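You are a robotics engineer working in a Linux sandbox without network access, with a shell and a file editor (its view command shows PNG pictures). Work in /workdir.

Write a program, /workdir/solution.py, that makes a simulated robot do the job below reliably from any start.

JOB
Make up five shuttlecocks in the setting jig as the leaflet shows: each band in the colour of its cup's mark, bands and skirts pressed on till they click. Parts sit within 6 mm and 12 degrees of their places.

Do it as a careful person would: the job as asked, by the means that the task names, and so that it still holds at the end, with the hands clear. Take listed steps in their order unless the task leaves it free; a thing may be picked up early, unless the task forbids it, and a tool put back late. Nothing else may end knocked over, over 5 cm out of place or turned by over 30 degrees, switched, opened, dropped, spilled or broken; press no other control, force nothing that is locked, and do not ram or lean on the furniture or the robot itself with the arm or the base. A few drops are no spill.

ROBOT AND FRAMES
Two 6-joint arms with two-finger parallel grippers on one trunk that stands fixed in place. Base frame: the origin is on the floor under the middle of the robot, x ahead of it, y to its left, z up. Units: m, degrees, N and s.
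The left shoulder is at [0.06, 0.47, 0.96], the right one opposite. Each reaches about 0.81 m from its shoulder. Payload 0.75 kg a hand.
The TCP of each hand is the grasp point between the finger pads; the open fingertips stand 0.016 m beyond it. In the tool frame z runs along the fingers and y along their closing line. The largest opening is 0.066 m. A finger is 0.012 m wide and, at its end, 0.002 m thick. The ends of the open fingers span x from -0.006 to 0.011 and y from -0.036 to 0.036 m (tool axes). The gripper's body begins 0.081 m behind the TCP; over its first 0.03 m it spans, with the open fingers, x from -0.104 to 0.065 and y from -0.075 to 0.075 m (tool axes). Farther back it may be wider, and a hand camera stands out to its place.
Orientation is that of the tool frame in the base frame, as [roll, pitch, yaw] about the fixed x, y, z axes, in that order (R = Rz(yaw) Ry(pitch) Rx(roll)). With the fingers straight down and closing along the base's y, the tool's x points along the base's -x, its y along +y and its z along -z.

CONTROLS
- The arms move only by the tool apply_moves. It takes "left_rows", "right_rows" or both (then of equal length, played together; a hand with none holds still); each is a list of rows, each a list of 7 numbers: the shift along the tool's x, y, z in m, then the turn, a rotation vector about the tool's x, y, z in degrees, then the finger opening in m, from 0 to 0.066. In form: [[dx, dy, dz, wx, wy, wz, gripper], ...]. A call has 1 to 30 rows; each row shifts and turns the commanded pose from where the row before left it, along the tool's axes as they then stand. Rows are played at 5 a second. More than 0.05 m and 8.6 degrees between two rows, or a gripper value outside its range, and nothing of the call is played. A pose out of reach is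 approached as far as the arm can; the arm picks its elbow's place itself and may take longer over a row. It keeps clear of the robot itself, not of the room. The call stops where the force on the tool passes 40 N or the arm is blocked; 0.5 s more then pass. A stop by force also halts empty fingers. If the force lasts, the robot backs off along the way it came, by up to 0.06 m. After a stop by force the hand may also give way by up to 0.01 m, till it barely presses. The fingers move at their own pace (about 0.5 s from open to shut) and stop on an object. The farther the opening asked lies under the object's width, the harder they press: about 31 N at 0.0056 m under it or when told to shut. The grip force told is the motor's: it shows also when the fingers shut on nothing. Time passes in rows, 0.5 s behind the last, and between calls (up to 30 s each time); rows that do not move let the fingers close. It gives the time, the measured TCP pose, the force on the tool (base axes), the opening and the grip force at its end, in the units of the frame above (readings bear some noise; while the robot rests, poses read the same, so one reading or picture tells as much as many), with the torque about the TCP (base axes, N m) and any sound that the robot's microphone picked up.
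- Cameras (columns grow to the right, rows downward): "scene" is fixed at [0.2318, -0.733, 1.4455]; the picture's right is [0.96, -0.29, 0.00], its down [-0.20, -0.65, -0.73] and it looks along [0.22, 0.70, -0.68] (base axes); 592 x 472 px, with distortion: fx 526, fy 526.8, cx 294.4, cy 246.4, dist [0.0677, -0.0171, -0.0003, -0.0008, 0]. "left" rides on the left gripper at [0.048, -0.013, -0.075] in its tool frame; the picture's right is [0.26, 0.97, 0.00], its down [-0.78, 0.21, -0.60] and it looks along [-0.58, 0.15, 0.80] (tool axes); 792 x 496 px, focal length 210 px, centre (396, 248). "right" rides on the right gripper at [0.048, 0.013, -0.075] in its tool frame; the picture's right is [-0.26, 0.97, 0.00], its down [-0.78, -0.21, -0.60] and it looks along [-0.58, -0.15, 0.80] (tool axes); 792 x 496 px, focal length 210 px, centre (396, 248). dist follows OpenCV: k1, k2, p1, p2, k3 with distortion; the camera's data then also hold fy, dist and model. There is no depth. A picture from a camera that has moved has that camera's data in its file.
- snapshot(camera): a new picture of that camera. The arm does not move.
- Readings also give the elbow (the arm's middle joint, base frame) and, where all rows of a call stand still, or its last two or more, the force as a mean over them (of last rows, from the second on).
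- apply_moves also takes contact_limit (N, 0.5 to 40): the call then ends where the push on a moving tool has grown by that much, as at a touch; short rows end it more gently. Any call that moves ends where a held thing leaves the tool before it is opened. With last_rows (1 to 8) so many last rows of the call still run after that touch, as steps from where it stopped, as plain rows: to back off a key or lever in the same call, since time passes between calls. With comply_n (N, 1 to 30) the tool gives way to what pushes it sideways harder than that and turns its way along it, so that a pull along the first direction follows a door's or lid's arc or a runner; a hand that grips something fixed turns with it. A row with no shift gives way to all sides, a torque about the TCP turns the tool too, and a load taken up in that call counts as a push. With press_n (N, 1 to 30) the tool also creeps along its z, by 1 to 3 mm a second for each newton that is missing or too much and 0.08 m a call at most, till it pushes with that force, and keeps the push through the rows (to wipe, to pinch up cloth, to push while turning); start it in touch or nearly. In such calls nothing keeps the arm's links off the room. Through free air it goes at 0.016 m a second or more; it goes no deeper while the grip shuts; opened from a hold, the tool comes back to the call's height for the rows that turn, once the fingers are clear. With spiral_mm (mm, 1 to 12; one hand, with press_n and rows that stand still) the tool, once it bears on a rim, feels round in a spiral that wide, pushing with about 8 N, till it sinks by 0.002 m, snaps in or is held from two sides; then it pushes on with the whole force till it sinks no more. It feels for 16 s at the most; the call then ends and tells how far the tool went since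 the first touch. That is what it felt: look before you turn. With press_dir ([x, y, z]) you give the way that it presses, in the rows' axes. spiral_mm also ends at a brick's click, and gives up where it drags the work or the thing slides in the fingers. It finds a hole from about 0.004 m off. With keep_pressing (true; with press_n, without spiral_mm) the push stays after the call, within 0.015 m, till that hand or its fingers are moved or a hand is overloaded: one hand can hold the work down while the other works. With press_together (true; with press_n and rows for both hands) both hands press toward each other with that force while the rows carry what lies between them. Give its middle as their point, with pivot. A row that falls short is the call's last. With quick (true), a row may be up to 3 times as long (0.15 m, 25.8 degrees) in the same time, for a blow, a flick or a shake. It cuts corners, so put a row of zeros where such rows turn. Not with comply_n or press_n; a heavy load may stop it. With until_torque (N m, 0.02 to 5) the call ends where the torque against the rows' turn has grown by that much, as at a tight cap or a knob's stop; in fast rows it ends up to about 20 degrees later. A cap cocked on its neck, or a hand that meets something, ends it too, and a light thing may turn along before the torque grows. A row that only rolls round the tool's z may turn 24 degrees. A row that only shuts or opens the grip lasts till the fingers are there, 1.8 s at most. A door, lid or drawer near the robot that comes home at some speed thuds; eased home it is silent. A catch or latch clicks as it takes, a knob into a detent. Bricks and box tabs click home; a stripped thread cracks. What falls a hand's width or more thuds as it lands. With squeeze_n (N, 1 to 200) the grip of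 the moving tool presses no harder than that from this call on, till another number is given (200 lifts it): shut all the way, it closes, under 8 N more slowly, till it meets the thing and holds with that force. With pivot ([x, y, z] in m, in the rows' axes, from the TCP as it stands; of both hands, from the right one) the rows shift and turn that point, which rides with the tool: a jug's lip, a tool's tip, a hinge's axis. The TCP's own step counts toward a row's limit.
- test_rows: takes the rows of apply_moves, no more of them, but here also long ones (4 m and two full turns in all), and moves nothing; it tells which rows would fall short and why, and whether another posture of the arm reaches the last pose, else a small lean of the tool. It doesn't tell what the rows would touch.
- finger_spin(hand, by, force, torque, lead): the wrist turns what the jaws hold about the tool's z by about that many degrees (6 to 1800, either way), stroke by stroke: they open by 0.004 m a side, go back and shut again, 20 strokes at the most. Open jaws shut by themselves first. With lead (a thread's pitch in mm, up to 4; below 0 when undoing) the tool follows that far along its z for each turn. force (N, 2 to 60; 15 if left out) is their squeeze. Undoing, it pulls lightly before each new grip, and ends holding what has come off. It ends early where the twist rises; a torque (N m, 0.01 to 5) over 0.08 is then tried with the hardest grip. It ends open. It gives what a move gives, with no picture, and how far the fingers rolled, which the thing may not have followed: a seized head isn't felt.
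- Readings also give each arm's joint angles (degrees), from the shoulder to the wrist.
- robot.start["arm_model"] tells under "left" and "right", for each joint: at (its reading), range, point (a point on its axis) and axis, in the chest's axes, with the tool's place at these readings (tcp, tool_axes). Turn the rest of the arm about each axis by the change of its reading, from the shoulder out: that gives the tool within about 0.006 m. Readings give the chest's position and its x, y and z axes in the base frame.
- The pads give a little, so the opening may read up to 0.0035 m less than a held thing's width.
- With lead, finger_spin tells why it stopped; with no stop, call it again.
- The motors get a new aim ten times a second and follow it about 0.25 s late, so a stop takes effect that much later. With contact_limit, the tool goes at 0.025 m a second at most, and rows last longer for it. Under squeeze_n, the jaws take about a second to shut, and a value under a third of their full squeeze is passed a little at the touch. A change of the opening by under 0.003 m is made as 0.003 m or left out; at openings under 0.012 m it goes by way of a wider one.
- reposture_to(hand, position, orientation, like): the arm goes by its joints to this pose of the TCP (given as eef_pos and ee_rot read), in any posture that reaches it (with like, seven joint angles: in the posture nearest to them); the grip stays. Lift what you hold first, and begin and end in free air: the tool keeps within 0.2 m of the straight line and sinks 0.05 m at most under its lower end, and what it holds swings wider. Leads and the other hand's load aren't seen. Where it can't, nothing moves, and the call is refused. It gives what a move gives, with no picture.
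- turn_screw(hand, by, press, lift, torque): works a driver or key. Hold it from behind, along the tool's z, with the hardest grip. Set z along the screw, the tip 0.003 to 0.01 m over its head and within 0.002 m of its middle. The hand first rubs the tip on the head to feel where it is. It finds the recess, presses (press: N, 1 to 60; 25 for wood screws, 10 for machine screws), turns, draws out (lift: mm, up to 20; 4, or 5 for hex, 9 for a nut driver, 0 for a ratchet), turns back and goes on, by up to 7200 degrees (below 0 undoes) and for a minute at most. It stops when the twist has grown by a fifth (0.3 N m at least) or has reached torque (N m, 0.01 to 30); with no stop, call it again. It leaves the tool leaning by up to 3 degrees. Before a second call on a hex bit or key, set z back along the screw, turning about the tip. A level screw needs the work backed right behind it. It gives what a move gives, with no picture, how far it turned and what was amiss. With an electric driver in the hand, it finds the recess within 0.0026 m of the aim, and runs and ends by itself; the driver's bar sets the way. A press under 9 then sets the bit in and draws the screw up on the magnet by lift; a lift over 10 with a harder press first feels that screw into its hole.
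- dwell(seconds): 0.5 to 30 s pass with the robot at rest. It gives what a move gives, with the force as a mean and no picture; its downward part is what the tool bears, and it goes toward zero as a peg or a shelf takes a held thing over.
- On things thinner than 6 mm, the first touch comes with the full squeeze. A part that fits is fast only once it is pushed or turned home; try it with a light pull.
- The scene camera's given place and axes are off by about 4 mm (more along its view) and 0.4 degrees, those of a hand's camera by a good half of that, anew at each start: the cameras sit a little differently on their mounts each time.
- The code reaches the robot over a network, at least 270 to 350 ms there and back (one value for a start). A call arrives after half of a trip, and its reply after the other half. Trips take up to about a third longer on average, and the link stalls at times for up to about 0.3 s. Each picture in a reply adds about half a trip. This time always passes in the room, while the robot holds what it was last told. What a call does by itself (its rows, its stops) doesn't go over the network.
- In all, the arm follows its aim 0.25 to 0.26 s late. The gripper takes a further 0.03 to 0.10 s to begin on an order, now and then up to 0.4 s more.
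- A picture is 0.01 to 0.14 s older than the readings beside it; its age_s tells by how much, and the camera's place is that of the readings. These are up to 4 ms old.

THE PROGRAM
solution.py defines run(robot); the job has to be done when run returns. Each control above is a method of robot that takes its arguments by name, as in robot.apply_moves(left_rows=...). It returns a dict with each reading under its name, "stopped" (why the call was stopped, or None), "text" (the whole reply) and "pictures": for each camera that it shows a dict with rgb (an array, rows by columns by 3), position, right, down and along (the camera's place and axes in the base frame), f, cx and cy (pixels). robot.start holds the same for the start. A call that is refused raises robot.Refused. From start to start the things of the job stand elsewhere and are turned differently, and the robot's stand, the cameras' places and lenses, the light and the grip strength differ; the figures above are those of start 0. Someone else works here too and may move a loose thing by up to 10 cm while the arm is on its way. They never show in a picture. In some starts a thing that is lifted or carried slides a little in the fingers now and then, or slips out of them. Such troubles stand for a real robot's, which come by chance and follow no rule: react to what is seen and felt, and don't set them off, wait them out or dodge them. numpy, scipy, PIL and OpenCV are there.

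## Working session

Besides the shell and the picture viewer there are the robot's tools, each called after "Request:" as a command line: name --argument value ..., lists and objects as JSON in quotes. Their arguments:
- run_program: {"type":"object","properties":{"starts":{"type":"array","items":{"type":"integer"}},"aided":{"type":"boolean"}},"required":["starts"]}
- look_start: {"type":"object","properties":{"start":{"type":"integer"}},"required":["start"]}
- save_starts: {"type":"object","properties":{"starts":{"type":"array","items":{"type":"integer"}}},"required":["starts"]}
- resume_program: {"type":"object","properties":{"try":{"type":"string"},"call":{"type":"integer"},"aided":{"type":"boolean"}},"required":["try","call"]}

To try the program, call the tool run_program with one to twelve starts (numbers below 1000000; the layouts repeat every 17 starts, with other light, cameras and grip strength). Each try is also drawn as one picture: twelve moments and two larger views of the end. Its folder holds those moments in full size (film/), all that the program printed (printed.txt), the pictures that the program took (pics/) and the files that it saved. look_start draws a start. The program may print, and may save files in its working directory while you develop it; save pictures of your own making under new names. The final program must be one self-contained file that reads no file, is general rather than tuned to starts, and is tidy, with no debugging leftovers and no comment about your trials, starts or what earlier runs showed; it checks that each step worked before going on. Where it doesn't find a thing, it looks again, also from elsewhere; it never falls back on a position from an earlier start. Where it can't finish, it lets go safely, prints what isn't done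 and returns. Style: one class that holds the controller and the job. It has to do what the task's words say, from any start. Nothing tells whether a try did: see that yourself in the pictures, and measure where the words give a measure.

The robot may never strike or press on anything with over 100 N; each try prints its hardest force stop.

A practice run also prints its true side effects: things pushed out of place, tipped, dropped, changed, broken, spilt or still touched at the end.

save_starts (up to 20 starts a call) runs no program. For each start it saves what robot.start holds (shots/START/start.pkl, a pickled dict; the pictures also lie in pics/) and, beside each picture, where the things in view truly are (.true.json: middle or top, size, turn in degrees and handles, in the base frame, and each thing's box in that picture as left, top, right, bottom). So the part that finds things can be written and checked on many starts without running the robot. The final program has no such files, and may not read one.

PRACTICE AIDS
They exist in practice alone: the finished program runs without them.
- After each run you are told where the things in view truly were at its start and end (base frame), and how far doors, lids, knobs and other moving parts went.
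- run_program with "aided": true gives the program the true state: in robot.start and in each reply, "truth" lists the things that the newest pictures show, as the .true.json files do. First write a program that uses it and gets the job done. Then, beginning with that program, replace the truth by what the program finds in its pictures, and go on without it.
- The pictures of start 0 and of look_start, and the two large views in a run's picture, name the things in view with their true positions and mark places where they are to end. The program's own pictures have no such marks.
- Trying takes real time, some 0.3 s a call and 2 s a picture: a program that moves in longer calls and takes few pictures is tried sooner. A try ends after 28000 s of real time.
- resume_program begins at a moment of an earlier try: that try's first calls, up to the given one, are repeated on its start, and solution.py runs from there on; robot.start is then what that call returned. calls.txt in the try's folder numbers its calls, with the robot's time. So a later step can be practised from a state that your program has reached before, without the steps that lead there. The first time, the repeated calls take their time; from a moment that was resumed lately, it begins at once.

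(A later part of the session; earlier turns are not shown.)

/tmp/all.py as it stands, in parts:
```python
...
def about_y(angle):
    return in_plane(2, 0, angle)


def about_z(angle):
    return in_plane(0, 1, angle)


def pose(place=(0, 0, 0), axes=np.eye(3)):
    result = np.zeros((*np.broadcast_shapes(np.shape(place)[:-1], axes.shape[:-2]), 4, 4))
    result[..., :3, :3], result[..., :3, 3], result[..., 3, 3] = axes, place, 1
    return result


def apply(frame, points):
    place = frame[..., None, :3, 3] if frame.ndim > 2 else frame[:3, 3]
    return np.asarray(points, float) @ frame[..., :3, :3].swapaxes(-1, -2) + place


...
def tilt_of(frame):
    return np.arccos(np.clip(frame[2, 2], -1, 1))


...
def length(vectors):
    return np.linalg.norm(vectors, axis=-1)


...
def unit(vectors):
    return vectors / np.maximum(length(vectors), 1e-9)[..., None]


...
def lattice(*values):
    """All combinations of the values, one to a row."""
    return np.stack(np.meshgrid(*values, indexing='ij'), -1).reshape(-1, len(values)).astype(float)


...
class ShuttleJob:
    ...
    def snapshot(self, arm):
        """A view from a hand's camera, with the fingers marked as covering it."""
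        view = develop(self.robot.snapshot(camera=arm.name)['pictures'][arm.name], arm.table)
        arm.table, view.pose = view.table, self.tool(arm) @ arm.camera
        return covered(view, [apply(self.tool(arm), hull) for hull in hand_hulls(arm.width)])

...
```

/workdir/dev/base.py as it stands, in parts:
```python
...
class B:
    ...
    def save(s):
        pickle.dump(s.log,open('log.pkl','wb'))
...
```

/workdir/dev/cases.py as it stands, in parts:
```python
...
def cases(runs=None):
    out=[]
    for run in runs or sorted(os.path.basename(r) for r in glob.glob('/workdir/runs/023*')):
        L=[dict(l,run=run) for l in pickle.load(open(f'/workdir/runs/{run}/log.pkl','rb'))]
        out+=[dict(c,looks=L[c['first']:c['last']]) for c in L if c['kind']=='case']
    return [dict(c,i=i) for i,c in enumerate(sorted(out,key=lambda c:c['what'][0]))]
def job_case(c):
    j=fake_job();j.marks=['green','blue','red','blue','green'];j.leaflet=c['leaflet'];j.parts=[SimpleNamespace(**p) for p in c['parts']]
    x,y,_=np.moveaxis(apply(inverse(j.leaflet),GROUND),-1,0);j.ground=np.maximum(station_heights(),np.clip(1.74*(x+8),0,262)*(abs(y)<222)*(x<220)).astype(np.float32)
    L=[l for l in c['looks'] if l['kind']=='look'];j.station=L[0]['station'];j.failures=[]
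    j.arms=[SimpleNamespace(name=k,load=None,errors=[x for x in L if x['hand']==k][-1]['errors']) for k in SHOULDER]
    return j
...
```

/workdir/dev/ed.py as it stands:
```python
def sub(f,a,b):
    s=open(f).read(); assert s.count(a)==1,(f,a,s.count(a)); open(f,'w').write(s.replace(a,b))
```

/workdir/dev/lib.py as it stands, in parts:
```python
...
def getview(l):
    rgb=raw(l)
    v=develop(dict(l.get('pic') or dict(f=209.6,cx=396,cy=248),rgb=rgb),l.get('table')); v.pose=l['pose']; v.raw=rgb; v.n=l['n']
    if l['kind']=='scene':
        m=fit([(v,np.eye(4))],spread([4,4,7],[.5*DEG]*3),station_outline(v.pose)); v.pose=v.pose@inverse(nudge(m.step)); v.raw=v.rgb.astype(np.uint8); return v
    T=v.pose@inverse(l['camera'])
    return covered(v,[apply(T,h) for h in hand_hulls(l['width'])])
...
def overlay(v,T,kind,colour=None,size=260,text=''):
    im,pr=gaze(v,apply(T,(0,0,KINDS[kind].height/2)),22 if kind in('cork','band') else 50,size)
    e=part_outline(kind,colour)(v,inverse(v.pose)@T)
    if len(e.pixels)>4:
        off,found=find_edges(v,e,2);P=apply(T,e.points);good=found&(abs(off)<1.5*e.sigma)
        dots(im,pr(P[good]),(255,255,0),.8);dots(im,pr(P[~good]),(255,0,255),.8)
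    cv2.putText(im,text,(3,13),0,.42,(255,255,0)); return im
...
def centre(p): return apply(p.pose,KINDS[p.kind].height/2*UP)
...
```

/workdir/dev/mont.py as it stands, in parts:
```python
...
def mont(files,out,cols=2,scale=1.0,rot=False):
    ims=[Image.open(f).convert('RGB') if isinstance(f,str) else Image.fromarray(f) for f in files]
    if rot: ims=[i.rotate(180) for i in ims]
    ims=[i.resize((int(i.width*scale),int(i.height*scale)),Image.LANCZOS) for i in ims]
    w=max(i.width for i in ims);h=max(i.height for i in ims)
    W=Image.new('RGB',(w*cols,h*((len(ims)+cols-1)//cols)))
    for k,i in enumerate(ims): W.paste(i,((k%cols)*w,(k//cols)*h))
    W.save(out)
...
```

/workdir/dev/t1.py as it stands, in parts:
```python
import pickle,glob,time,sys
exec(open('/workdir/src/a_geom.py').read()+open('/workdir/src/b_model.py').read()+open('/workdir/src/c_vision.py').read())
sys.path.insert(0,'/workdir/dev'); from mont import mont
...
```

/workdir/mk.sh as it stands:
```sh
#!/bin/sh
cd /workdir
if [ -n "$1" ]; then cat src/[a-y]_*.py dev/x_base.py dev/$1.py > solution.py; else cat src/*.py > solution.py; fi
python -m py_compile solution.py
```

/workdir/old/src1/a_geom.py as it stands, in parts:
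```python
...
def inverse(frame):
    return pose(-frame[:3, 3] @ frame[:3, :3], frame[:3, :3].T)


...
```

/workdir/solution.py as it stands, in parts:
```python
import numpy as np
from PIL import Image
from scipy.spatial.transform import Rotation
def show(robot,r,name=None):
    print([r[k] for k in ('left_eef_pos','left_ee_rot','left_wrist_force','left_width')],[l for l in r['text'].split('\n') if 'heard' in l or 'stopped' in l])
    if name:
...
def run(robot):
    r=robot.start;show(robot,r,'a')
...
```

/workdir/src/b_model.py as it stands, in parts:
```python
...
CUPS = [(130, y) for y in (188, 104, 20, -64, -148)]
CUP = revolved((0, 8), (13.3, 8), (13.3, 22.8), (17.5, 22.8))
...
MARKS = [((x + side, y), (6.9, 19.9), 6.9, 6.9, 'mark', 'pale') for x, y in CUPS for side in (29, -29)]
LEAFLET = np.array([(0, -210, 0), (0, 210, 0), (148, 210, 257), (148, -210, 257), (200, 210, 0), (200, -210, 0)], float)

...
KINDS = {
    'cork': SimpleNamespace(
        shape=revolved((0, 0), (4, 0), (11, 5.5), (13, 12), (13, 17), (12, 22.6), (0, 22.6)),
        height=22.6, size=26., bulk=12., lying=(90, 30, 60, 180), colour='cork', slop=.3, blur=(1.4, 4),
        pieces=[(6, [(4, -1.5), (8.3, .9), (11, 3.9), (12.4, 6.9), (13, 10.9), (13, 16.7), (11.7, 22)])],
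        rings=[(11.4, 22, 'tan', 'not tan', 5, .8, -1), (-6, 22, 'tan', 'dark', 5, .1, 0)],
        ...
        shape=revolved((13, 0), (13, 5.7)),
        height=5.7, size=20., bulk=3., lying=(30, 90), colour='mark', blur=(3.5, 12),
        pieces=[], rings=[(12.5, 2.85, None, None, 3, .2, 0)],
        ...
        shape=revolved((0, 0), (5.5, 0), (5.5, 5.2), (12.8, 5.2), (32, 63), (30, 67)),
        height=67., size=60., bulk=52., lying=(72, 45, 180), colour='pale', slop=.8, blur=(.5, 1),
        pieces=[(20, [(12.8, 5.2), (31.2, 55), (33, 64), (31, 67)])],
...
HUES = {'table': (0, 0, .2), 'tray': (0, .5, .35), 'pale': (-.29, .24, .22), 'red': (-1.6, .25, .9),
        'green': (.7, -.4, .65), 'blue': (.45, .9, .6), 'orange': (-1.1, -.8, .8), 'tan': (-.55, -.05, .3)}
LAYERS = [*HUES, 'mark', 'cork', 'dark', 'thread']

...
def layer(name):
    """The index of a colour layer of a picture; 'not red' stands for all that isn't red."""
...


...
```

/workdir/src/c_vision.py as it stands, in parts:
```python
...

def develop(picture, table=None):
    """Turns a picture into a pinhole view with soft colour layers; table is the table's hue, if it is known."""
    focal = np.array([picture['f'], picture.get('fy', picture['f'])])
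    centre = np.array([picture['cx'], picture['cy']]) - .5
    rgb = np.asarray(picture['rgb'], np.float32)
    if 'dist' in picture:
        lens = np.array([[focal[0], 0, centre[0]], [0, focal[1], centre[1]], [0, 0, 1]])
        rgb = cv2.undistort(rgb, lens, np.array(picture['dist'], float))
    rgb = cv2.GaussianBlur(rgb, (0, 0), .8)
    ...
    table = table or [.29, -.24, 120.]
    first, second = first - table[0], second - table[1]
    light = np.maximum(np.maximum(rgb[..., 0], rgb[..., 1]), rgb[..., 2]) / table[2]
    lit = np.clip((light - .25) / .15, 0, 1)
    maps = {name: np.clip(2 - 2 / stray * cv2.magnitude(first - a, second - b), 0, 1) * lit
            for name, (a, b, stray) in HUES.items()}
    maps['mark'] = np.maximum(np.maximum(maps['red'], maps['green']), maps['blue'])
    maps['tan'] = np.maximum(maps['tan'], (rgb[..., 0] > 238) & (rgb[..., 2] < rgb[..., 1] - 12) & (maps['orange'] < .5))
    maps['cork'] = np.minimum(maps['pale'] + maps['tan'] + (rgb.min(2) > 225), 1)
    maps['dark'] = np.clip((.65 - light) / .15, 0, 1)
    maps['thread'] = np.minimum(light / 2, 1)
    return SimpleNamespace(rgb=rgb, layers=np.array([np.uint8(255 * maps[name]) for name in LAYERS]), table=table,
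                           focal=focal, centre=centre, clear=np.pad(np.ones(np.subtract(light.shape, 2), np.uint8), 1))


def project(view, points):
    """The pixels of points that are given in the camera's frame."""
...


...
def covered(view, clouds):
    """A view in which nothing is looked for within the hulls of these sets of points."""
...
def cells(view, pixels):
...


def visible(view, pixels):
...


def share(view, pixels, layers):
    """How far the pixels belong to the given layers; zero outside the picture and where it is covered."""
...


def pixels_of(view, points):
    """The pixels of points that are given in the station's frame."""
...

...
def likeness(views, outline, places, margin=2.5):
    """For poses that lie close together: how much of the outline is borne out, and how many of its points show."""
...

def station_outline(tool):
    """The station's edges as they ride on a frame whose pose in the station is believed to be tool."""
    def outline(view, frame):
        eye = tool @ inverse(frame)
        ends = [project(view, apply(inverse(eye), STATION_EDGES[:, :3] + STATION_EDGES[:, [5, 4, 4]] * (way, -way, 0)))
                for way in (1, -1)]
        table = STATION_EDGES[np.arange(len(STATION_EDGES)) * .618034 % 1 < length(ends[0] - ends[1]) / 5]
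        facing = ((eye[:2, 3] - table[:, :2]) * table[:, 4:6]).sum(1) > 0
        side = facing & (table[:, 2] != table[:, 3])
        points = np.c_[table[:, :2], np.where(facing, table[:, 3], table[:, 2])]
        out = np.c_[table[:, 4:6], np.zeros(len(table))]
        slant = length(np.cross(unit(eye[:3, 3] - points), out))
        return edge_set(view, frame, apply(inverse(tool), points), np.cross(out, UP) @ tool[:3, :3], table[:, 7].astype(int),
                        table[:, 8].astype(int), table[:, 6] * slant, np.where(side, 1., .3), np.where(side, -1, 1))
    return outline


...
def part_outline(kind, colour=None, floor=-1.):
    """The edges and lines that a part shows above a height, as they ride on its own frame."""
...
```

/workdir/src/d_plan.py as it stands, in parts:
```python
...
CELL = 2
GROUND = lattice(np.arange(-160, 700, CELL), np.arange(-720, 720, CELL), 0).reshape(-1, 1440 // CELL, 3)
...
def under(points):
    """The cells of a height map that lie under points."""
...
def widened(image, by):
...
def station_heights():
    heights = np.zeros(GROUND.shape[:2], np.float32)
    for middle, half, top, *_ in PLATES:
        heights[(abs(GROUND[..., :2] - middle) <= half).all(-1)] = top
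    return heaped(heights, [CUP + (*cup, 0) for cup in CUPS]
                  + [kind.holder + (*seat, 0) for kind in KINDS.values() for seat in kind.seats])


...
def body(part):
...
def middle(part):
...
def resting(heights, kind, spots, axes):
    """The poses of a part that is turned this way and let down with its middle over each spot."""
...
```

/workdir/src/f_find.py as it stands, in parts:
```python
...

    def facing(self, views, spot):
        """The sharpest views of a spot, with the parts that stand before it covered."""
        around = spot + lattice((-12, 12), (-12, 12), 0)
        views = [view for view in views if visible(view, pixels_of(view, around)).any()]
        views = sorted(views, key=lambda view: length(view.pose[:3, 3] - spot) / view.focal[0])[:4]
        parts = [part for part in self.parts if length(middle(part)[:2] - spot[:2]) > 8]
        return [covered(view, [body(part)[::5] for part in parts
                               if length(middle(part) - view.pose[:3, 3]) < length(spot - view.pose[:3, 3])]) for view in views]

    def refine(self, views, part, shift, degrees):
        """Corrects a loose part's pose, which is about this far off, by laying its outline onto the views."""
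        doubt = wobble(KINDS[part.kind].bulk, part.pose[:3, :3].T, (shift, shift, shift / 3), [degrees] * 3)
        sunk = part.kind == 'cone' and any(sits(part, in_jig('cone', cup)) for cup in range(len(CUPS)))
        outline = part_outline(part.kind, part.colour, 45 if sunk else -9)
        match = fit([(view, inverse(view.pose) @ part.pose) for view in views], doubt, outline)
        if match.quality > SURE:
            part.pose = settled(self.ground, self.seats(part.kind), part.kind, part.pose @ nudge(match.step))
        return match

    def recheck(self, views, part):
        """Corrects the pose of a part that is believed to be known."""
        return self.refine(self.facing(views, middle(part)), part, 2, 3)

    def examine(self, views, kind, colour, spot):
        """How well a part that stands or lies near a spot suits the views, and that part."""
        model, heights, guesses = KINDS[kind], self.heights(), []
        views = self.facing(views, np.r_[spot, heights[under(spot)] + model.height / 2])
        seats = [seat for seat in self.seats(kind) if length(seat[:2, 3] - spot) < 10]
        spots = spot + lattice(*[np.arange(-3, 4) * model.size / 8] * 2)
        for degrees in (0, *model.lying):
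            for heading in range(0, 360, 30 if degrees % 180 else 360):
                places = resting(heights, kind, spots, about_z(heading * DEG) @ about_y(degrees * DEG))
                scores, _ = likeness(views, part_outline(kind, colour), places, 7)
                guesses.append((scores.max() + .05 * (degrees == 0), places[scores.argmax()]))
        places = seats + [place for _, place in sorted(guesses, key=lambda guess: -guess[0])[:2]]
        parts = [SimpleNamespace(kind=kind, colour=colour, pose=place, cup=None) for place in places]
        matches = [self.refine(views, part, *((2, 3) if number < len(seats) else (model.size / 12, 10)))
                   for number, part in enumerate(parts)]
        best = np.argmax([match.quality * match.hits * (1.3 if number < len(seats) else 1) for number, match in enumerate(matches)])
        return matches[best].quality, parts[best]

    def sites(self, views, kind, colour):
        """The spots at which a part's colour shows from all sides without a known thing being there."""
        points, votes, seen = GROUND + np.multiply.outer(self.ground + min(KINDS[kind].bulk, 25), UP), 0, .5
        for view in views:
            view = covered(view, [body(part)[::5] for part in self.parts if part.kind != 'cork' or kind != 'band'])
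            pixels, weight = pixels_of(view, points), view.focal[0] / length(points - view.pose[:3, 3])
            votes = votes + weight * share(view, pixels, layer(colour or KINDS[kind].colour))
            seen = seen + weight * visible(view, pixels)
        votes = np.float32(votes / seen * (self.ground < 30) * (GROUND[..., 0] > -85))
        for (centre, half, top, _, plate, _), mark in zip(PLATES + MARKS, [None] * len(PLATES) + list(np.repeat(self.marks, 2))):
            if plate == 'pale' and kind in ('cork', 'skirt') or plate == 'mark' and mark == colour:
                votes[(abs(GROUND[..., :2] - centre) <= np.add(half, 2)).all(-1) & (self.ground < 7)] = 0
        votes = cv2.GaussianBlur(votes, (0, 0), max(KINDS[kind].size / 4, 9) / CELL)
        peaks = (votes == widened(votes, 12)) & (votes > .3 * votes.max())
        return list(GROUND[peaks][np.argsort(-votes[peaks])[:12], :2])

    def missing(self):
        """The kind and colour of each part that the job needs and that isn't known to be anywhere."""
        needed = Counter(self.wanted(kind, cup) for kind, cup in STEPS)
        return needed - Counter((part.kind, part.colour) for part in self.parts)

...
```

Request:
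resume_program --try "021_start18" --call 761 --aided true

```text
start 18: the program ran to its end; ended at 1872 s after 22 calls; force stops 0; side effects: batch skirt is still touched; picture: runs/025_start18/film.png
truly, at the start (base frame, m): blank cork middle [0.335, 0.166, 0.757], turned -90.0 degrees; setting cone middle [0.591, -0.209, 0.775], turned -96.0 degrees; blank cork middle [0.335, 0.118, 0.757], turned -90.0 degrees; setting cone middle [0.392, -0.291, 0.775], turned -61.0 degrees; blank cork middle [0.335, 0.07, 0.757], turned -90.0 degrees; setting cone middle [0.562, -0.405, 0.775], turned 138.0 degrees; blank cork middle [0.335, 0.022, 0.757], turned -90.0 degrees; setting cone middle [0.585, -0.108, 0.775], turned 31.0 degrees; blank cork middle [0.335, -0.026, 0.757], turned -90.0 degrees; setting cone middle [0.622, -0.308, 0.775], turned -14.0 degrees; green speed band middle [0.335, -0.22, 0.759], turned 90.0 degrees; glued skirt middle [0.4, 0.258, 0.781], turned 90.0 degrees; blue speed band middle [0.335, -0.124, 0.759], turned 90.0 degrees; glued skirt middle [0.49, 0.258, 0.781], turned 90.0 degrees; red speed band middle [0.335, -0.316, 0.759], turned 90.0 degrees; glued skirt middle [0.355, 0.342, 0.781], turned 90.0 degrees
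truly, at the end (base frame, m): blank cork middle [0.465, 0.054, 0.76], turned -83.0 degrees; setting cone middle [0.392, -0.291, 0.775], turned -61.0 degrees; setting cone middle [0.562, -0.405, 0.775], turned 138.0 degrees; setting cone middle [0.585, -0.108, 0.775], turned 31.0 degrees; setting cone middle [0.622, -0.308, 0.775], turned -14.0 degrees; green speed band middle [0.465, -0.198, 0.768], turned 78.0 degrees; glued skirt middle [0.466, -0.031, 0.799], turned 102.0 degrees; blue speed band middle [0.465, 0.054, 0.768], turned -161.0 degrees; glued skirt middle [0.465, -0.114, 0.799], turned 82.0 degrees; red speed band middle [0.465, -0.03, 0.767], turned 98.0 degrees; glued skirt middle [0.355, 0.342, 0.781], turned 90.0 degrees; blue speed band middle [0.465, -0.114, 0.768], turned 117.0 degrees; glued skirt middle [0.465, 0.138, 0.799], turned 83.0 degrees; green speed band middle [0.465, 0.138, 0.768], turned 78.0 degrees; glued skirt middle [0.465, -0.198, 0.799], turned 45.0 degrees; used cork middle [0.495, -0.568, 0.753], turned -55.0 degrees
[[0.4683, -0.0313, 0.8313], [-179.8, 20.8, 134.1], [-1.3, 0.9, 11.1], 0.0391] []
    [('blank cork', [0.465, -0.03, 0.759], 1, None), ('glued skirt', [0.465, -0.03, 0.8], 2, None), ('red speed ba', [0.465, -0.03, 0.767], 1, None)]
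[[0.4683, -0.0313, 0.8313], [-179.8, 20.8, 134.1], [-0.3, 1.0, 10.1], 0.0391] []
[[0.4684, -0.0315, 0.8314], [-179.8, 20.9, 134.1], [2.4, -2.8, 11.1], 0.0391] []
    [('blank cork', [0.465, -0.03, 0.759], 1, None), ('glued skirt', [0.465, -0.03, 0.8], 1, None), ('red speed ba', [0.465, -0.03, 0.767], 1, None)]
[[0.4684, -0.0316, 0.8314], [-179.8, 20.9, 134.1], [-0.1, -0.8, 10.8], 0.0391] []
[[0.4686, -0.0318, 0.8314], [-179.7, 21.0, 134.1], [-0.9, 0.8, 12.2], 0.0391] []
    [('blank cork', [0.465, -0.03, 0.759], 1, None), ('glued skirt', [0.465, -0.03, 0.8], 1, None), ('red speed ba', [0.465, -0.03, 0.767], 1, None)]
[[0.4691, -0.0326, 0.8312], [-179.7, 21.2, 134.1], [6.2, -5.8, 13.3], 0.0391] []
[[0.4691, -0.0326, 0.8312], [-179.7, 21.2, 134.1], [-1.8, 4.1, 14.4], 0.0391] []
    [('blank cork', [0.465, -0.03, 0.759], 1, None), ('glued skirt', [0.465, -0.031, 0.8], 1, None), ('red speed ba', [0.465, -0.03, 0.767], 1, None)]
[[0.4697, -0.0329, 0.8299], [-179.7, 21.4, 134.1], [0.9, -0.5, 14.8], 0.0374] []
[[0.4703, -0.0335, 0.8302], [-179.7, 21.6, 134.1], [2.3, -3.4, 16.1], 0.0376] []
    [('blank cork', [0.465, -0.03, 0.759], 0, None), ('glued skirt', [0.465, -0.031, 0.8], 0, None), ('red speed ba', [0.465, -0.03, 0.767], 0, None)]
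[[0.4709, -0.0341, 0.8302], [-179.6, 22.0, 134.1], [6.6, -8.1, 18.8], 0.0374] []
[[0.4707, -0.0339, 0.8302], [-179.6, 22.2, 134.1], [5.5, -9.1, 18.3], 0.0374] []
    [('blank cork', [0.465, -0.03, 0.759], 1, None), ('glued skirt', [0.465, -0.031, 0.799], 1, None), ('red speed ba', [0.465, -0.03, 0.767], 0, None)]
[[0.4709, -0.0341, 0.8302], [-179.6, 22.3, 134.1], [5.7, -5.8, 18.8], 0.0374] []
[[0.4711, -0.0344, 0.8302], [-179.6, 22.3, 134.1], [5.4, -5.1, 19.4], 0.0374] []
    [('blank cork', [0.465, -0.03, 0.759], 1, None), ('glued skirt', [0.466, -0.031, 0.799], 1, None), ('red speed ba', [0.465, -0.03, 0.767], 0, None)]
[[0.4713, -0.0346, 0.8302], [-179.6, 22.5, 134.1], [1.7, -1.1, 19.7], 0.0374] []
[[0.4715, -0.0348, 0.8292], [-179.6, 22.6, 134.1], [3.9, -5.5, 20.6], 0.0374] ['heard: snap']
    [('blank cork', [0.465, -0.03, 0.759], 2, None), ('glued skirt', [0.466, -0.031, 0.799], 2, None), ('red speed ba', [0.465, -0.03, 0.767], 1, None)]
```

Request:
resume_program --try "021_start18" --call 762 --aided true

```text
start 18: the program ran to its end; ended at 1855 s after 1 calls; force stops 1, the hardest at 41 N; side effects: batch skirt is still touched; picture: runs/026_start18/film.png
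truly, at the start (base frame, m): blank cork middle [0.335, 0.166, 0.757], turned -90.0 degrees; setting cone middle [0.591, -0.209, 0.775], turned -96.0 degrees; blank cork middle [0.335, 0.118, 0.757], turned -90.0 degrees; setting cone middle [0.392, -0.291, 0.775], turned -61.0 degrees; blank cork middle [0.335, 0.07, 0.757], turned -90.0 degrees; setting cone middle [0.562, -0.405, 0.775], turned 138.0 degrees; blank cork middle [0.335, 0.022, 0.757], turned -90.0 degrees; setting cone middle [0.585, -0.108, 0.775], turned 31.0 degrees; blank cork middle [0.335, -0.026, 0.757], turned -90.0 degrees; setting cone middle [0.622, -0.308, 0.775], turned -14.0 degrees; green speed band middle [0.335, -0.22, 0.759], turned 90.0 degrees; glued skirt middle [0.4, 0.258, 0.781], turned 90.0 degrees; blue speed band middle [0.335, -0.124, 0.759], turned 90.0 degrees; glued skirt middle [0.49, 0.258, 0.781], turned 90.0 degrees; red speed band middle [0.335, -0.316, 0.759], turned 90.0 degrees; glued skirt middle [0.355, 0.342, 0.781], turned 90.0 degrees
truly, at the end (base frame, m): setting cone middle [0.465, 0.138, 0.817], turned -36.0 degrees; blank cork middle [0.465, 0.054, 0.76], turned -83.0 degrees; setting cone middle [0.392, -0.291, 0.775], turned -61.0 degrees; setting cone middle [0.562, -0.405, 0.775], turned 138.0 degrees; blank cork middle [0.465, -0.03, 0.759], turned -101.0 degrees; setting cone middle [0.585, -0.108, 0.775], turned 31.0 degrees; setting cone middle [0.622, -0.308, 0.775], turned -14.0 degrees; green speed band middle [0.465, -0.198, 0.768], turned 78.0 degrees; glued skirt middle [0.461, -0.031, 0.799], turned 107.0 degrees; blue speed band middle [0.465, 0.054, 0.768], turned -161.0 degrees; glued skirt middle [0.465, -0.114, 0.799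], turned 82.0 degrees; red speed band middle [0.464, -0.03, 0.769], turned 99.0 degrees; glued skirt middle [0.355, 0.342, 0.781], turned 90.0 degrees; blue speed band middle [0.465, -0.114, 0.768], turned 117.0 degrees; glued skirt middle [0.465, 0.138, 0.799], turned 83.0 degrees; green speed band middle [0.465, 0.138, 0.768], turned 78.0 degrees
[[0.4628, -0.0384, 0.8294], [-179.4, 21.1, 133.8], [8.9, -13.8, 1.5], 0.0355] ['heard: snap, pop', 'stopped in row 10 (left hand): the force on the tool passed its limit at 41 N (the readings are from after the stop); the commanded pose is now the measured one']
    [('blank cork', [0.465, -0.03, 0.759], 7, None), ('glued skirt', [0.461, -0.031, 0.799], 7, None), ('red speed ba', [0.464, -0.03, 0.769], 7, None)]
```

```bash
cd /workdir; ./mk.sh x6; python -c "
from PIL import Image
import numpy as np
a=[np.array(Image.open(f).convert('RGB'))[60:460,200:600] for f in ('runs/025_start18/a.png','runs/025_start18/b13.png','runs/026_start18/a.png')]
Image.fromarray(np.hstack(a)).save('pics/a.png')"
```

```text
(no output)
```

View /workdir/pics/a.png

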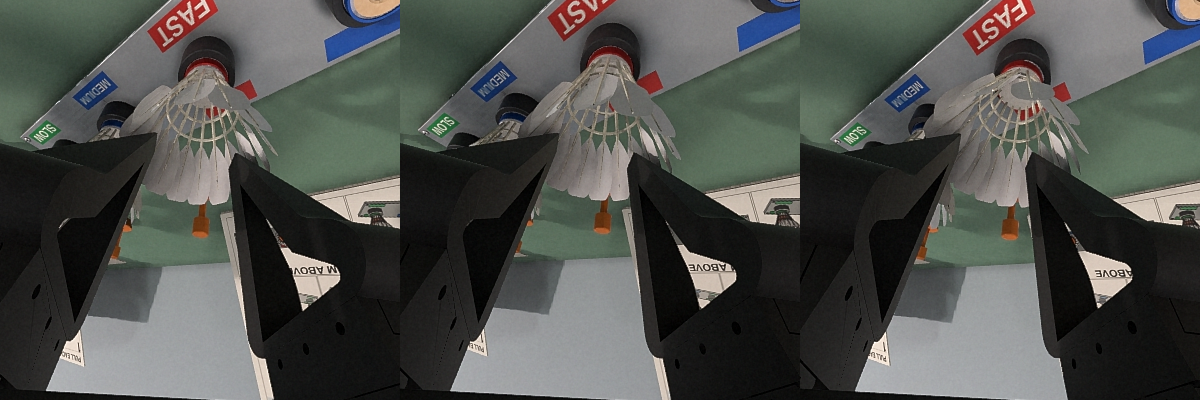

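```bash
cd /workdir && cat > solution.py <<'E'
import numpy as np
from scipy.spatial.transform import Rotation
np.set_printoptions(suppress=True,precision=1,linewidth=200)
Z=Rotation.from_euler('z',-46,degrees=True).as_matrix()
def run(robot):
    r=robot.start;p0=np.array(r['left_eef_pos']);R=Rotation.from_euler('xyz',r['left_ee_rot'],degrees=True).as_matrix()
    def go(d,n):
        r=robot.apply_moves(left_rows=[[*(R.T@Z@d/1000/n),0,0,0,.04]]*n+[[0]*6+[.04]])
        print(d,(np.array(r['left_eef_pos'])-p0)@Z*1000,np.array(r['left_wrist_force'])@Z,r['left_width'],[l[:90] for l in r['text'].split('\n') if 'heard' in l or 'stopped' in l]);return r['stopped']
    for d,n in [((0,-4,0),3),((0,-4,0),3),((0,8,0),6),((-2,0,-7),5),((0,-4,0),3),((0,-4,0),3),((0,8,0),6),((-2,0,-7),5),((0,-4,0),3),((0,4,0),3)]+[((-2,0,-7),5)]*5:
        if go(d,n): break
    s=robot.snapshot(camera='left')
    print([(t['name'][:12],t['centre'],t.get('tilt')) for t in s.get('truth',[]) if 'centre' in t and abs(t['centre'][0]-.465)<.02 and abs(t['centre'][1]+.03)<.02 and 'jig' not in t['name']])
E
```

```text
(no output)
```

Request:
resume_program --try "021_start18" --call 761 --aided true

```text
start 18: the program ran to its end; ended at 1881 s after 16 calls; force stops 0; side effects: batch skirt is still touched; picture: runs/027_start18/film.png
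truly, at the start (base frame, m): blank cork middle [0.335, 0.166, 0.757], turned -90.0 degrees; setting cone middle [0.591, -0.209, 0.775], turned -96.0 degrees; blank cork middle [0.335, 0.118, 0.757], turned -90.0 degrees; setting cone middle [0.392, -0.291, 0.775], turned -61.0 degrees; blank cork middle [0.335, 0.07, 0.757], turned -90.0 degrees; setting cone middle [0.562, -0.405, 0.775], turned 138.0 degrees; blank cork middle [0.335, 0.022, 0.757], turned -90.0 degrees; setting cone middle [0.585, -0.108, 0.775], turned 31.0 degrees; blank cork middle [0.335, -0.026, 0.757], turned -90.0 degrees; setting cone middle [0.622, -0.308, 0.775], turned -14.0 degrees; green speed band middle [0.335, -0.22, 0.759], turned 90.0 degrees; glued skirt middle [0.4, 0.258, 0.781], turned 90.0 degrees; blue speed band middle [0.335, -0.124, 0.759], turned 90.0 degrees; glued skirt middle [0.49, 0.258, 0.781], turned 90.0 degrees; red speed band middle [0.335, -0.316, 0.759], turned 90.0 degrees; glued skirt middle [0.355, 0.342, 0.781], turned 90.0 degrees
truly, at the end (base frame, m): blank cork middle [0.465, 0.054, 0.76], turned -83.0 degrees; setting cone middle [0.392, -0.291, 0.775], turned -61.0 degrees; setting cone middle [0.562, -0.405, 0.775], turned 138.0 degrees; blank cork middle [0.465, -0.031, 0.759], turned -102.0 degrees; setting cone middle [0.585, -0.108, 0.775], turned 31.0 degrees; setting cone middle [0.622, -0.308, 0.775], turned -14.0 degrees; green speed band middle [0.465, -0.198, 0.768], turned 78.0 degrees; glued skirt middle [0.465, -0.031, 0.798], turned 102.0 degrees; blue speed band middle [0.465, 0.054, 0.768], turned -161.0 degrees; glued skirt middle [0.465, -0.114, 0.799], turned 82.0 degrees; red speed band middle [0.465, -0.03, 0.767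], turned 97.0 degrees; glued skirt middle [0.355, 0.342, 0.781], turned 90.0 degrees; blue speed band middle [0.465, -0.114, 0.768], turned 117.0 degrees; glued skirt middle [0.465, 0.138, 0.799], turned 83.0 degrees; green speed band middle [0.465, 0.138, 0.768], turned 78.0 degrees; glued skirt middle [0.465, -0.198, 0.799], turned 45.0 degrees
(0, -4, 0) [-0.1 -0.1  0.1] [-0.2 -0.2 10.2] 0.0391 []
(0, -4, 0) [-0.2 -0.4  0. ] [-13.    2.8   8.3] 0.0391 []
(0, 8, 0) [-0.3 -0.4 -0.1] [ 6.2 -0.6 10.5] 0.0391 []
(-2, 0, -7) [-0.1 -0.4 -0.9] [13.5 -1.9 14.7] 0.0384 []
(0, -4, 0) [-0.1 -0.4 -1. ] [-5.2  0.5 13.3] 0.0384 []
(0, -4, 0) [-0.2 -0.6 -0.9] [-15.3   2.6  11.7] 0.0384 []
(0, 8, 0) [-0.3 -0.7 -0.9] [ 4.7 -0.1 12.2] 0.0384 []
(-2, 0, -7) [ 0.7 -0.3 -0.9] [10.  -1.  17.2] 0.0382 []
(0, -4, 0) [ 0.6 -0.2 -1. ] [-1.8  0.9 16.4] 0.0382 []
(0, 4, 0) [ 0.1 -0.1 -1. ] [ 3.1 -0.4 16.9] 0.0382 []
(-2, 0, -7) [ 0.1  0.  -1.9] [ 6.5 -0.9 21.3] 0.038 ['heard: snap']
(-2, 0, -7) [ 1.1 -0.1 -2.4] [12.4 -1.7 25. ] 0.0376 []
(-2, 0, -7) [ 1.8 -0.1 -2.6] [13.8 -1.2 29. ] 0.0374 []
(-2, 0, -7) [ 3.3 -0.  -2.8] [12.9 -1.3 32.8] 0.0369 []
(-2, 0, -7) [ 3.5  0.2 -2.8] [10.   1.  34.6] 0.0367 []
[('blank cork', [0.465, -0.031, 0.759], 0), ('glued skirt', [0.465, -0.031, 0.798], 0), ('red speed ba', [0.465, -0.03, 0.767], 1)]
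```

```bash
cd /workdir && ./mk.sh x6
cd dev && export OMP_NUM_THREADS=1 && cat x9.py && python - <<'E'
from cases import *
C=cases()
print(C[30]['truth'],C[30].keys(),len(C[30]['looks']))
for c in C: print(c['i'],c['what'][0][:2],c['centre'].round().astype(int),c['truth'].get('tilt',0),end=' | ')
E
python cases.py cork
```

```text
class Dropper(Spy):
    armed = None; late = False
    def __getattr__(s, k):
        g = Spy.__getattr__(s, k)
        if k != 'apply_moves' or s.armed is None: return g
        def h(**kw):
            (key, rows), = kw.items(); w, s.armed = s.armed, None
            at = int(s.rng.integers(max(min(6, len(rows) - 1), (len(rows) - 10) * s.late), max(len(rows) - 3, min(7, len(rows)))))
            r = g(**{key: rows[:at] + [row[:6] + [min(.066, w / 1000 + .012)] for row in rows[at:at + 3]]})
            r = g(**{key: [[0] * 7] * 2})
            return {**r, 'stopped': 'drop', 'text': r['text'] + '\nDROPPED in row %d of %d' % (at, len(rows))}
        return h
class X1(X):
    def __init__(s, robot):
        super().__init__(robot); s.robot = Dropper(robot); s.robot.rng = np.random.default_rng(int(abs(robot.start['left_eef_pos'][0]) * 1e4)); s.fresh = True; s.dropped = []
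    def drop(s, kind, cup, late):
        parts = [p for p in s.loose(kind) if not any(p is q for q in s.dropped)]
        leg = s.route(parts, cup)
        for _ in range(2):
            if leg and late and leg.cup is None:
                if not s.carry_out(leg): s.survey([])
                leg = s.route([leg.part], cup)
        if not leg or not s.pick(leg.arm, leg.part, leg.grasp, leg.tool):
            return leg and s.let_go(leg.arm)
        s.robot.armed = leg.arm.width; s.robot.late = late
        s.put(leg.arm, leg.place, leg.cup); s.let_go(leg.arm); s.robot.armed = None
        s.parts = s.others(leg.part); first = len(s.log); s.tag = 'far'
        views = s.overview() + [s.look_at(spot, h) for *spot, h in SURVEY]; s.true_of(leg.part)
        C = [apply(p.pose, KINDS[kind].height / 2 * UP) for p in s.parts if p.kind == kind]
        T = [t for l in s.log[first:] for t in l['truth'] if t['name'].endswith({'cork': 'blank cork', 'band': '%s speed band' % leg.part.colour, 'skirt': 'glued skirt', 'cone': 'setting cone'}[kind]) and min(length(np.array(t['centre']) * 1000 - s.org - c) for c in C) > 9]
        s.say('NOTE', kind, T[-1:])
        if not T: return
        c = np.array(T[-1]['centre']) * 1000 - s.org; s.tag = 'near'
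        if c[2] < 0 or abs(c[1]) > 470: return
        views += [s.look_at(c[:2] + (0, dy), 70) for dy in (75, 0, -75)]
        s.log.append(dict(kind='case', what=(kind, leg.part.colour), first=first, last=len(s.log), truth=T[-1], centre=c, parts=[dict(vars(p)) for p in s.parts], leaflet=s.leaflet))
        s.quiet = True; part = s.examine(views, kind, leg.part.colour, c[:2])[1]; s.quiet = False
        part.pose[:3, 3] += c - apply(part.pose, KINDS[kind].height / 2 * UP); s.parts.append(part); s.dropped.append(part)
        for i in range(5):
            if kind == 'cork' and sits(part, in_jig(kind, i)): part.cup = i
    def go(s):
        s.survey(s.find_bearings()); R = s.robot.rng; cups = [int(c) for c in R.permutation(5)]
        s.dropped = [p for p in s.parts if tilt_of(p.pose) > .2]
        for cup in cups[:2]:
            for _ in range(4):
                if s.next_for(cup) == 'cork':
                    leg = s.route([p for p in s.loose('cork') if not any(p is q for q in s.dropped)], cup)
                    if leg and s.carry_out(leg) and leg.cup is not None: leg.part.cup = cup
        for i in range(5): s.drop('band', cups[i % 2], i != 2)
        for i in range(3): s.drop('cork', cups[2 + i], i == 1)
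        for i in range(2): s.drop('skirt', cups[i], i == 0)
        s.drop('cone', cups[0], False)
def run(robot): X1(robot).main()
{'name': 'blank cork', 'centre': [0.462, 0.173, 0.751], 'size': [0.026, 0.026, 0.023], 'yaw': -22.0, 'tilt': 180, 'foot_top_z': [0.74, 0.763]} dict_keys(['kind', 'what', 'first', 'last', 'truth', 'centre', 'parts', 'leaflet', 'run', 'looks', 'i']) 14
0 ba [129  21  29] 1 | 1 ba [ 64 -73   3] 180 | 2 ba [130 -62  27] 143 | 3 ba [  0 -75  29] 0 | 4 ba [   0 -170   19] 0 | 5 ba [ 49 -55   3] 180 | 6 ba [ 61 -94   3] 0 | 7 ba [ 99 177  11] 180 | 8 ba [ 126 -152   32] 19 | 9 ba [  -7 -173   17] 42 | 10 ba [  29 -197    7] 160 | 11 ba [47 72  3] 0 | 12 ba [110   7  20] 46 | 13 ba [113 -19  11] 0 | 14 ba [123 143  11] 180 | 15 ba [150 -35  11] 0 | 16 ba [ 52 -97   3] 0 | 17 ba [ -55 -184    3] 180 | 18 ba [ 44 -71   3] 0 | 19 ba [58 72 12] 0 | 20 ba [  44 -146    3] 180 | 21 ba [130 144  18] 149 | 22 ba [ 116 -113   11] 180 | 23 co [120  22  67] 5 | 24 co [232 125  35] 0 | 25 co [  57 -117   35] 0 | 26 co [ 10 -30  15] 101 | 27 co [ 222 -236   15] 101 | 28 co [ 19 -54  17] 180 | 29 co [130 -67  32] 50 | 30 co [ 77 173  11] 180 | 31 co [ 79 113  13] 78 | 32 co [ 130 -148   20] 0 | 33 co [110  -5  21] 87 | 34 co [110 -19  20] 0 | 35 co [138 -31  20] 0 | 36 co [  1 167  18] 0 | 37 co [ 97 -45  20] 81 | 38 co [ 0 24 18] 0 | 39 co [64 45 12] 56 | 40 co [41  1 12] 51 | 41 co [97 54 20] 0 | 42 co [ 68 -66  12] 51 | 43 co [ 63 141  11] 180 | 44 sk [194 145  34] 0 | 45 sk [130 187  61] 1 | 46 sk [168 240  20] 72 | 47 sk [126 256  23] 66 | 48 sk [130 270  24] 79 | 49 sk [154 -35  42] 0 | 50 sk [130 188  61] 0 | 
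```

View /workdir/pics/a.png

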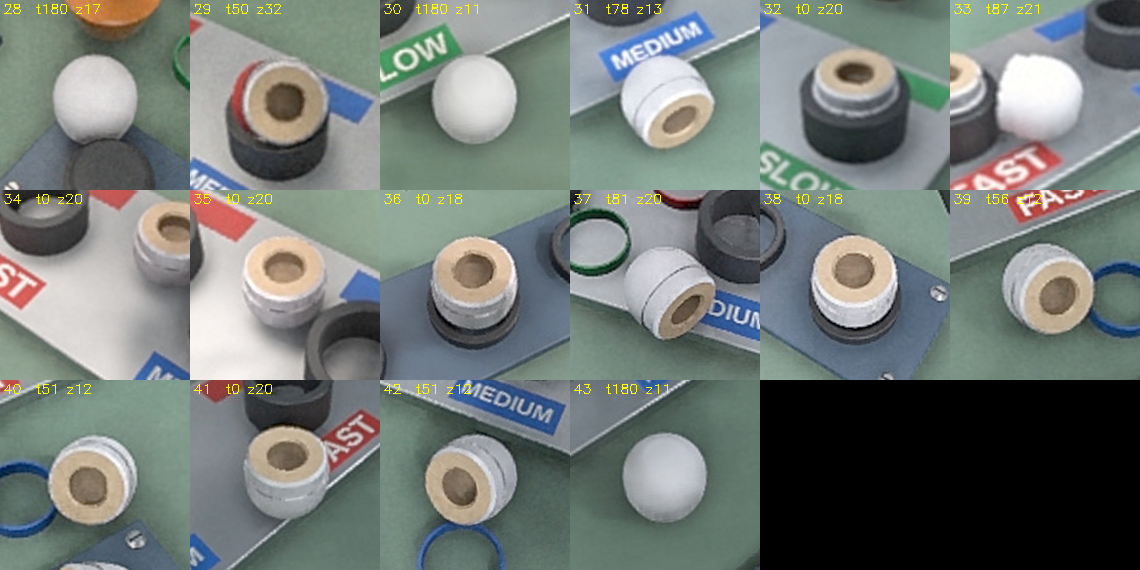

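```bash
cd /workdir/dev && export OMP_NUM_THREADS=1 && cat ed.py && cat > e1.py <<'E'
from ed import sub
S='/workdir/src/'
sub(S+'b_model.py',"LAYERS = [*HUES, 'mark', 'cork', 'dark', 'thread']","LAYERS = [*HUES, 'mark', 'white', 'cork', 'dark', 'thread']")
sub(S+'b_model.py',"lying=(90, 30, 60, 180), colour='cork'","lying=(90, 25, 48, 70, 115, 150, 180), colour='cork'")
sub(S+'b_model.py',"lying=(30, 90), colour='mark'","lying=(18, 40, 65, 90), colour='mark'")
sub(S+'b_model.py',"lying=(72, 45, 180), colour='pale'","lying=(72, 20, 50, 95, 180), colour='pale'")
sub(S+'c_vision.py',"""    maps['cork'] = np.minimum(maps['pale'] + maps['tan'] + (rgb.min(2) > 225), 1)
""","""    maps['cork'] = np.minimum(maps['pale'] + maps['tan'] + (rgb.min(2) > 225), 1)
    maps['white'] = (maps['cork'] - maps['tan']) * np.clip((light - .7) / .25, 0, 1)
""")
sub(S+'c_vision.py','''def station_outline(tool):''','''def filling(views, kind, colour, places):
    """How far the views show a part's colours all over it at each pose; what is covered or pale anyway tells little."""
    model, total = KINDS[kind], 0
    points = model.shape[::1 + len(model.shape) // 130]
    top = (kind == 'cork') & (points[:, 2] == model.height)
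    layers = np.where(top, layer('tan'), layer(colour or {'cone': 'orange'}.get(kind, 'white')))
    outward = np.where(top[:, None], UP, unit(points - model.bulk * UP)) * (kind == 'cork')
    for view in views:
        pixels = project(view, apply(inverse(view.pose) @ places, points))
        front = (unit(view.pose[:3, 3] - places[:, None, :3, 3]) @ places[:, :3, :3] @ outward.T)[:, 0] >= .15 * (kind == 'cork')
        telling = np.where(top | (view.unpale[cells(view, pixels)] > 0), 1, UNTOLD)
        score = np.where(visible(view, pixels), share(view, pixels, layers) * telling, UNTOLD)
        weight = view.focal[0] / length(view.pose[:3, 3] - places[0, :3, 3])
        total = total + weight * np.array([(score * front).sum(1), front.sum(1)])
    return total[0] / total[1] if views else np.zeros(len(places))


def station_outline(tool):''')
sub(S+'c_vision.py','''def develop(''','''UNTOLD = .5


def develop(''')
a=open(S+'f_find.py').read()
i,k=a.index('    def facing('),a.index('    def refine(')
a=a[:i]+'''    def lookalikes(self, colour):
        """The corners of the jig's marks that have a colour."""
        return [lattice(*zip(np.subtract(centre, half), np.add(centre, half)), top)
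                for (centre, half, top, *_), mark in zip(MARKS, np.repeat(self.marks, 2)) if mark == colour]

    def facing(self, views, kind, colour, spot):
        """The sharpest views of a part at a spot; what stands before it or looks like it is covered."""
        around = spot + lattice((-12, 12), (-12, 12), 0)
        views = [view for view in views if visible(view, pixels_of(view, around)).any()]
        views = sorted(views, key=lambda view: length(view.pose[:3, 3] - spot) / view.focal[0])[:4]
        things = [(body(part)[::5], (part.kind, part.colour) == (kind, colour)) for part in self.parts]
        things = [(points, alike) for points, alike in things + [(CUP[::5] + (*cup, 0), False) for cup in CUPS]
                  if length(points.mean(0)[:2] - spot[:2]) > 8]
        for number, view in enumerate(views):
            eye = view.pose[:3, 3]
            views[number] = covered(view, self.lookalikes(colour) + [points for points, alike in things
                                                                     if alike or length(points.mean(0) - eye) < length(spot - eye)])
            views[number].unpale = covered(view, [JIG, apply(self.leaflet, LEAFLET)]).clear
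        return views

'''+a[k:]
a=a.replace("self.facing(views, middle(part))","self.facing(views, part.kind, part.colour, middle(part))")
i,k=a.index('    def examine('),a.index('    def missing(')
a=a[:i]+'''    def examine(self, views, kind, colour, spot):
        """The part that suits the views best among those that stand or lie near a spot."""
        model, heights, guesses = KINDS[kind], self.heights(), []
        views = self.facing(views, kind, colour, np.r_[spot, heights[under(spot)] + model.height / 2])
        seats = [seat for seat in self.seats(kind) if length(seat[:2, 3] - spot) < 10]
        spots = spot + lattice(*[np.arange(-3, 4) * model.size / 8] * 2)
        for degrees in (0, *model.lying):
            for heading in range(0, 360, 30 if degrees % 180 else 360):
                places = resting(heights, kind, spots, about_z(heading * DEG) @ about_y(degrees * DEG))
                scores = likeness(views, part_outline(kind, colour), places, 7)[0] + filling(views, kind, colour, places)
                guesses.append((scores.max() + .05 * (degrees % 180 == 0), places[scores.argmax()]))
        parts = []
        for place in seats + [place for _, place in sorted(guesses, key=lambda guess: -guess[0])[:3]]:
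            part, seated = SimpleNamespace(kind=kind, colour=colour, pose=place, cup=None), len(parts) < len(seats)
            match = self.refine(views, part, *((2, 3) if seated else (model.size / 12, 10)))
            part.quality, part.filled = match.quality, filling(views, kind, colour, part.pose[None])[0]
            part.merit = match.quality * match.hits * part.filled ** 3 * (1.3 if seated else 1)
            parts.append(part)
        return max(parts, key=lambda part: part.merit)

    def sites(self, views, kind, colour):
        """The spots at which a part's colour shows from all sides without a known thing being there."""
        points, votes, seen = GROUND + np.multiply.outer(self.ground + min(KINDS[kind].bulk, 25), UP), 0, .5
        known = [body(part)[::5] for part in self.parts if part.kind != 'cork' or kind != 'band']
        for view in views:
            view = covered(view, known + self.lookalikes(colour) + [JIG] * (kind in ('cork', 'skirt')))
            pixels, weight = pixels_of(view, points), view.focal[0] / length(points - view.pose[:3, 3])
            for name in {'cork': ('white', 'tan'), 'skirt': ['white'], 'cone': ['orange']}.get(kind, [colour]):
                votes = votes + weight * share(view, pixels, layer(name))
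            seen = seen + weight * visible(view, pixels)
        votes = np.float32(votes / seen * (self.ground < 30) * (GROUND[..., 0] > -85))
        votes = cv2.GaussianBlur(votes, (0, 0), max(KINDS[kind].size / 4, 9) / CELL)
        peaks = (votes == widened(votes, 12)) & (votes > .3 * votes.max())
        return list(GROUND[peaks][np.argsort(-votes[peaks])[:12], :2])

'''+a[k:]
open(S+'f_find.py','w').write(a)
sub(S+'b_model.py',"LEAFLET = np","JIG = lattice((90, 170), (-180, 220), (0, 8))\nLEAFLET = np")
sub(S+'d_plan.py',".all(-1)] = top\n",".all(-1)] = top + 2\n")
E
python e1.py && cat > c1.py <<'E'
from cases import *
from multiprocessing import Pool
C=cases();sel=[c for c in C if (c['what'][0] in sys.argv or str(c['i']) in sys.argv) and c['i'] not in (3,19,34)]
def one(c):
    j=job_case(c);V=[getview(l) for l in c['looks']];k,col=c['what'];t=time.time();o='%2d t%3d '%(c['i'],c['truth'].get('tilt',0));rng=np.random.default_rng(c['i'])
    for views in (V[:-3],V):
        S=j.sites(views,k,col);d=[length(s-c['centre'][:2]) for s in S];near=int(np.argmin(d)) if d else -1;ok=d and d[near]<KINDS[k].size*.7
        p=j.examine(views,k,col,S[near] if ok else c['centre'][:2]+rng.uniform(-8,8,2))
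        o+='| site %s err %4.1f t%3.0f q%.2f f%.2f '%('%d/%d %2.0f'%(near,len(S),d[near]) if ok else '-/%d   '%len(S),length(centre(p)-c['centre']),tilt_of(p.pose)/DEG,p.quality,p.filled)
        F=[j.examine(views,k,col,s) for s,e in list(zip(S,d))[:5] if e>KINDS[k].size*1.2]
        F=[f for f in F if f.quality>.25]
        if F: f=max(F,key=lambda f:f.quality*f.filled);o+='F%s q%.2f f%.2f '%(centre(f)[:2].astype(int),f.quality,f.filled)
    return o+' %.0fs'%(time.time()-t),[overlay(v,p.pose,k,col,150,str(c['i'])) for v in j.facing(V,k,col,centre(p))[:2]]
with Pool(2) as P: R=P.map(one,sel)
for o,_ in R: print(o)
mont(sum([r[1] for r in R],[]),'/workdir/pics/a.png',8)
E
python c1.py cork
```

```text
def sub(f,a,b):
    s=open(f).read(); assert s.count(a)==1,(f,a,s.count(a)); open(f,'w').write(s.replace(a,b))
28 t180 | site 2/12  2 err  0.8 t179 q0.71 f0.78 | site 0/12  2 err  1.1 t174 q0.87 f0.85  5s
29 t 50 | site -/12    err  0.6 t 54 q0.78 f0.53 | site -/12    err  2.0 t 74 q0.53 f0.47  6s
30 t180 | site 8/12  3 err  1.1 t144 q0.66 f0.81 | site 7/12  3 err  0.9 t179 q0.91 f0.76  6s
31 t 78 | site -/12    err  0.9 t 82 q0.86 f0.55 | site -/12    err  1.2 t 79 q0.90 f0.65  6s
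32 t  0 | site -/12    err  0.3 t  0 q0.70 f0.52 | site -/12    err  0.3 t  0 q0.77 f0.55  6s
33 t 87 | site -/12    err  6.0 t150 q0.37 f0.49 | site -/12    err 13.8 t123 q0.63 f0.49  6s
35 t  0 | site -/12    err  1.6 t 11 q0.59 f0.52 F[ 159 -517] q0.76 f0.84 | site -/12    err  0.8 t  0 q0.81 f0.58  6s
36 t  0 | site 2/12  1 err  1.6 t  0 q0.95 f0.74 F[231 560] q0.26 f0.52 | site 4/12  1 err  1.6 t  0 q0.97 f0.62 F[231 560] q0.26 f0.52  6s
37 t 81 | site -/12    err  1.2 t 83 q0.77 f0.52 F[ 159 -517] q0.69 f0.81 | site -/12    err  1.8 t 84 q0.82 f0.57  7s
38 t  0 | site 8/12  0 err  0.7 t  0 q0.94 f0.70 F[215 563] q0.32 f0.43 | site 2/12  0 err  0.7 t  0 q0.98 f0.76  7s
39 t 56 | site 0/12  1 err  0.3 t 58 q0.83 f0.65 F[ 158 -517] q0.84 f0.79 | site 0/12  1 err  0.7 t 57 q0.95 f0.69 F[ 158 -517] q0.84 f0.79  6s
40 t 51 | site 0/12  1 err  0.9 t 51 q0.92 f0.66 F[ 158 -517] q0.81 f0.80 | site 0/12  1 err  0.8 t 51 q0.90 f0.60 F[ 158 -517] q0.81 f0.80  6s
41 t  0 | site -/12    err  0.9 t  0 q0.73 f0.64 F[ 160 -517] q0.72 f0.87 | site -/12    err  0.8 t  0 q0.86 f0.60 F[ 160 -517] q0.72 f0.87  7s
42 t 51 | site 5/12  0 err  0.7 t 53 q0.90 f0.70 F[ 159 -516] q0.72 f0.86 | site 2/12  0 err  0.9 t 51 q0.93 f0.70 F[ 159 -516] q0.72 f0.86  6s
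43 t180 | site 1/12  1 err  0.9 t179 q0.96 f0.97 F[ 160 -517] q0.76 f0.88 | site 0/12  1 err  1.0 t177 q0.97 f0.89 F[ 160 -517] q0.76 f0.88  6s
```

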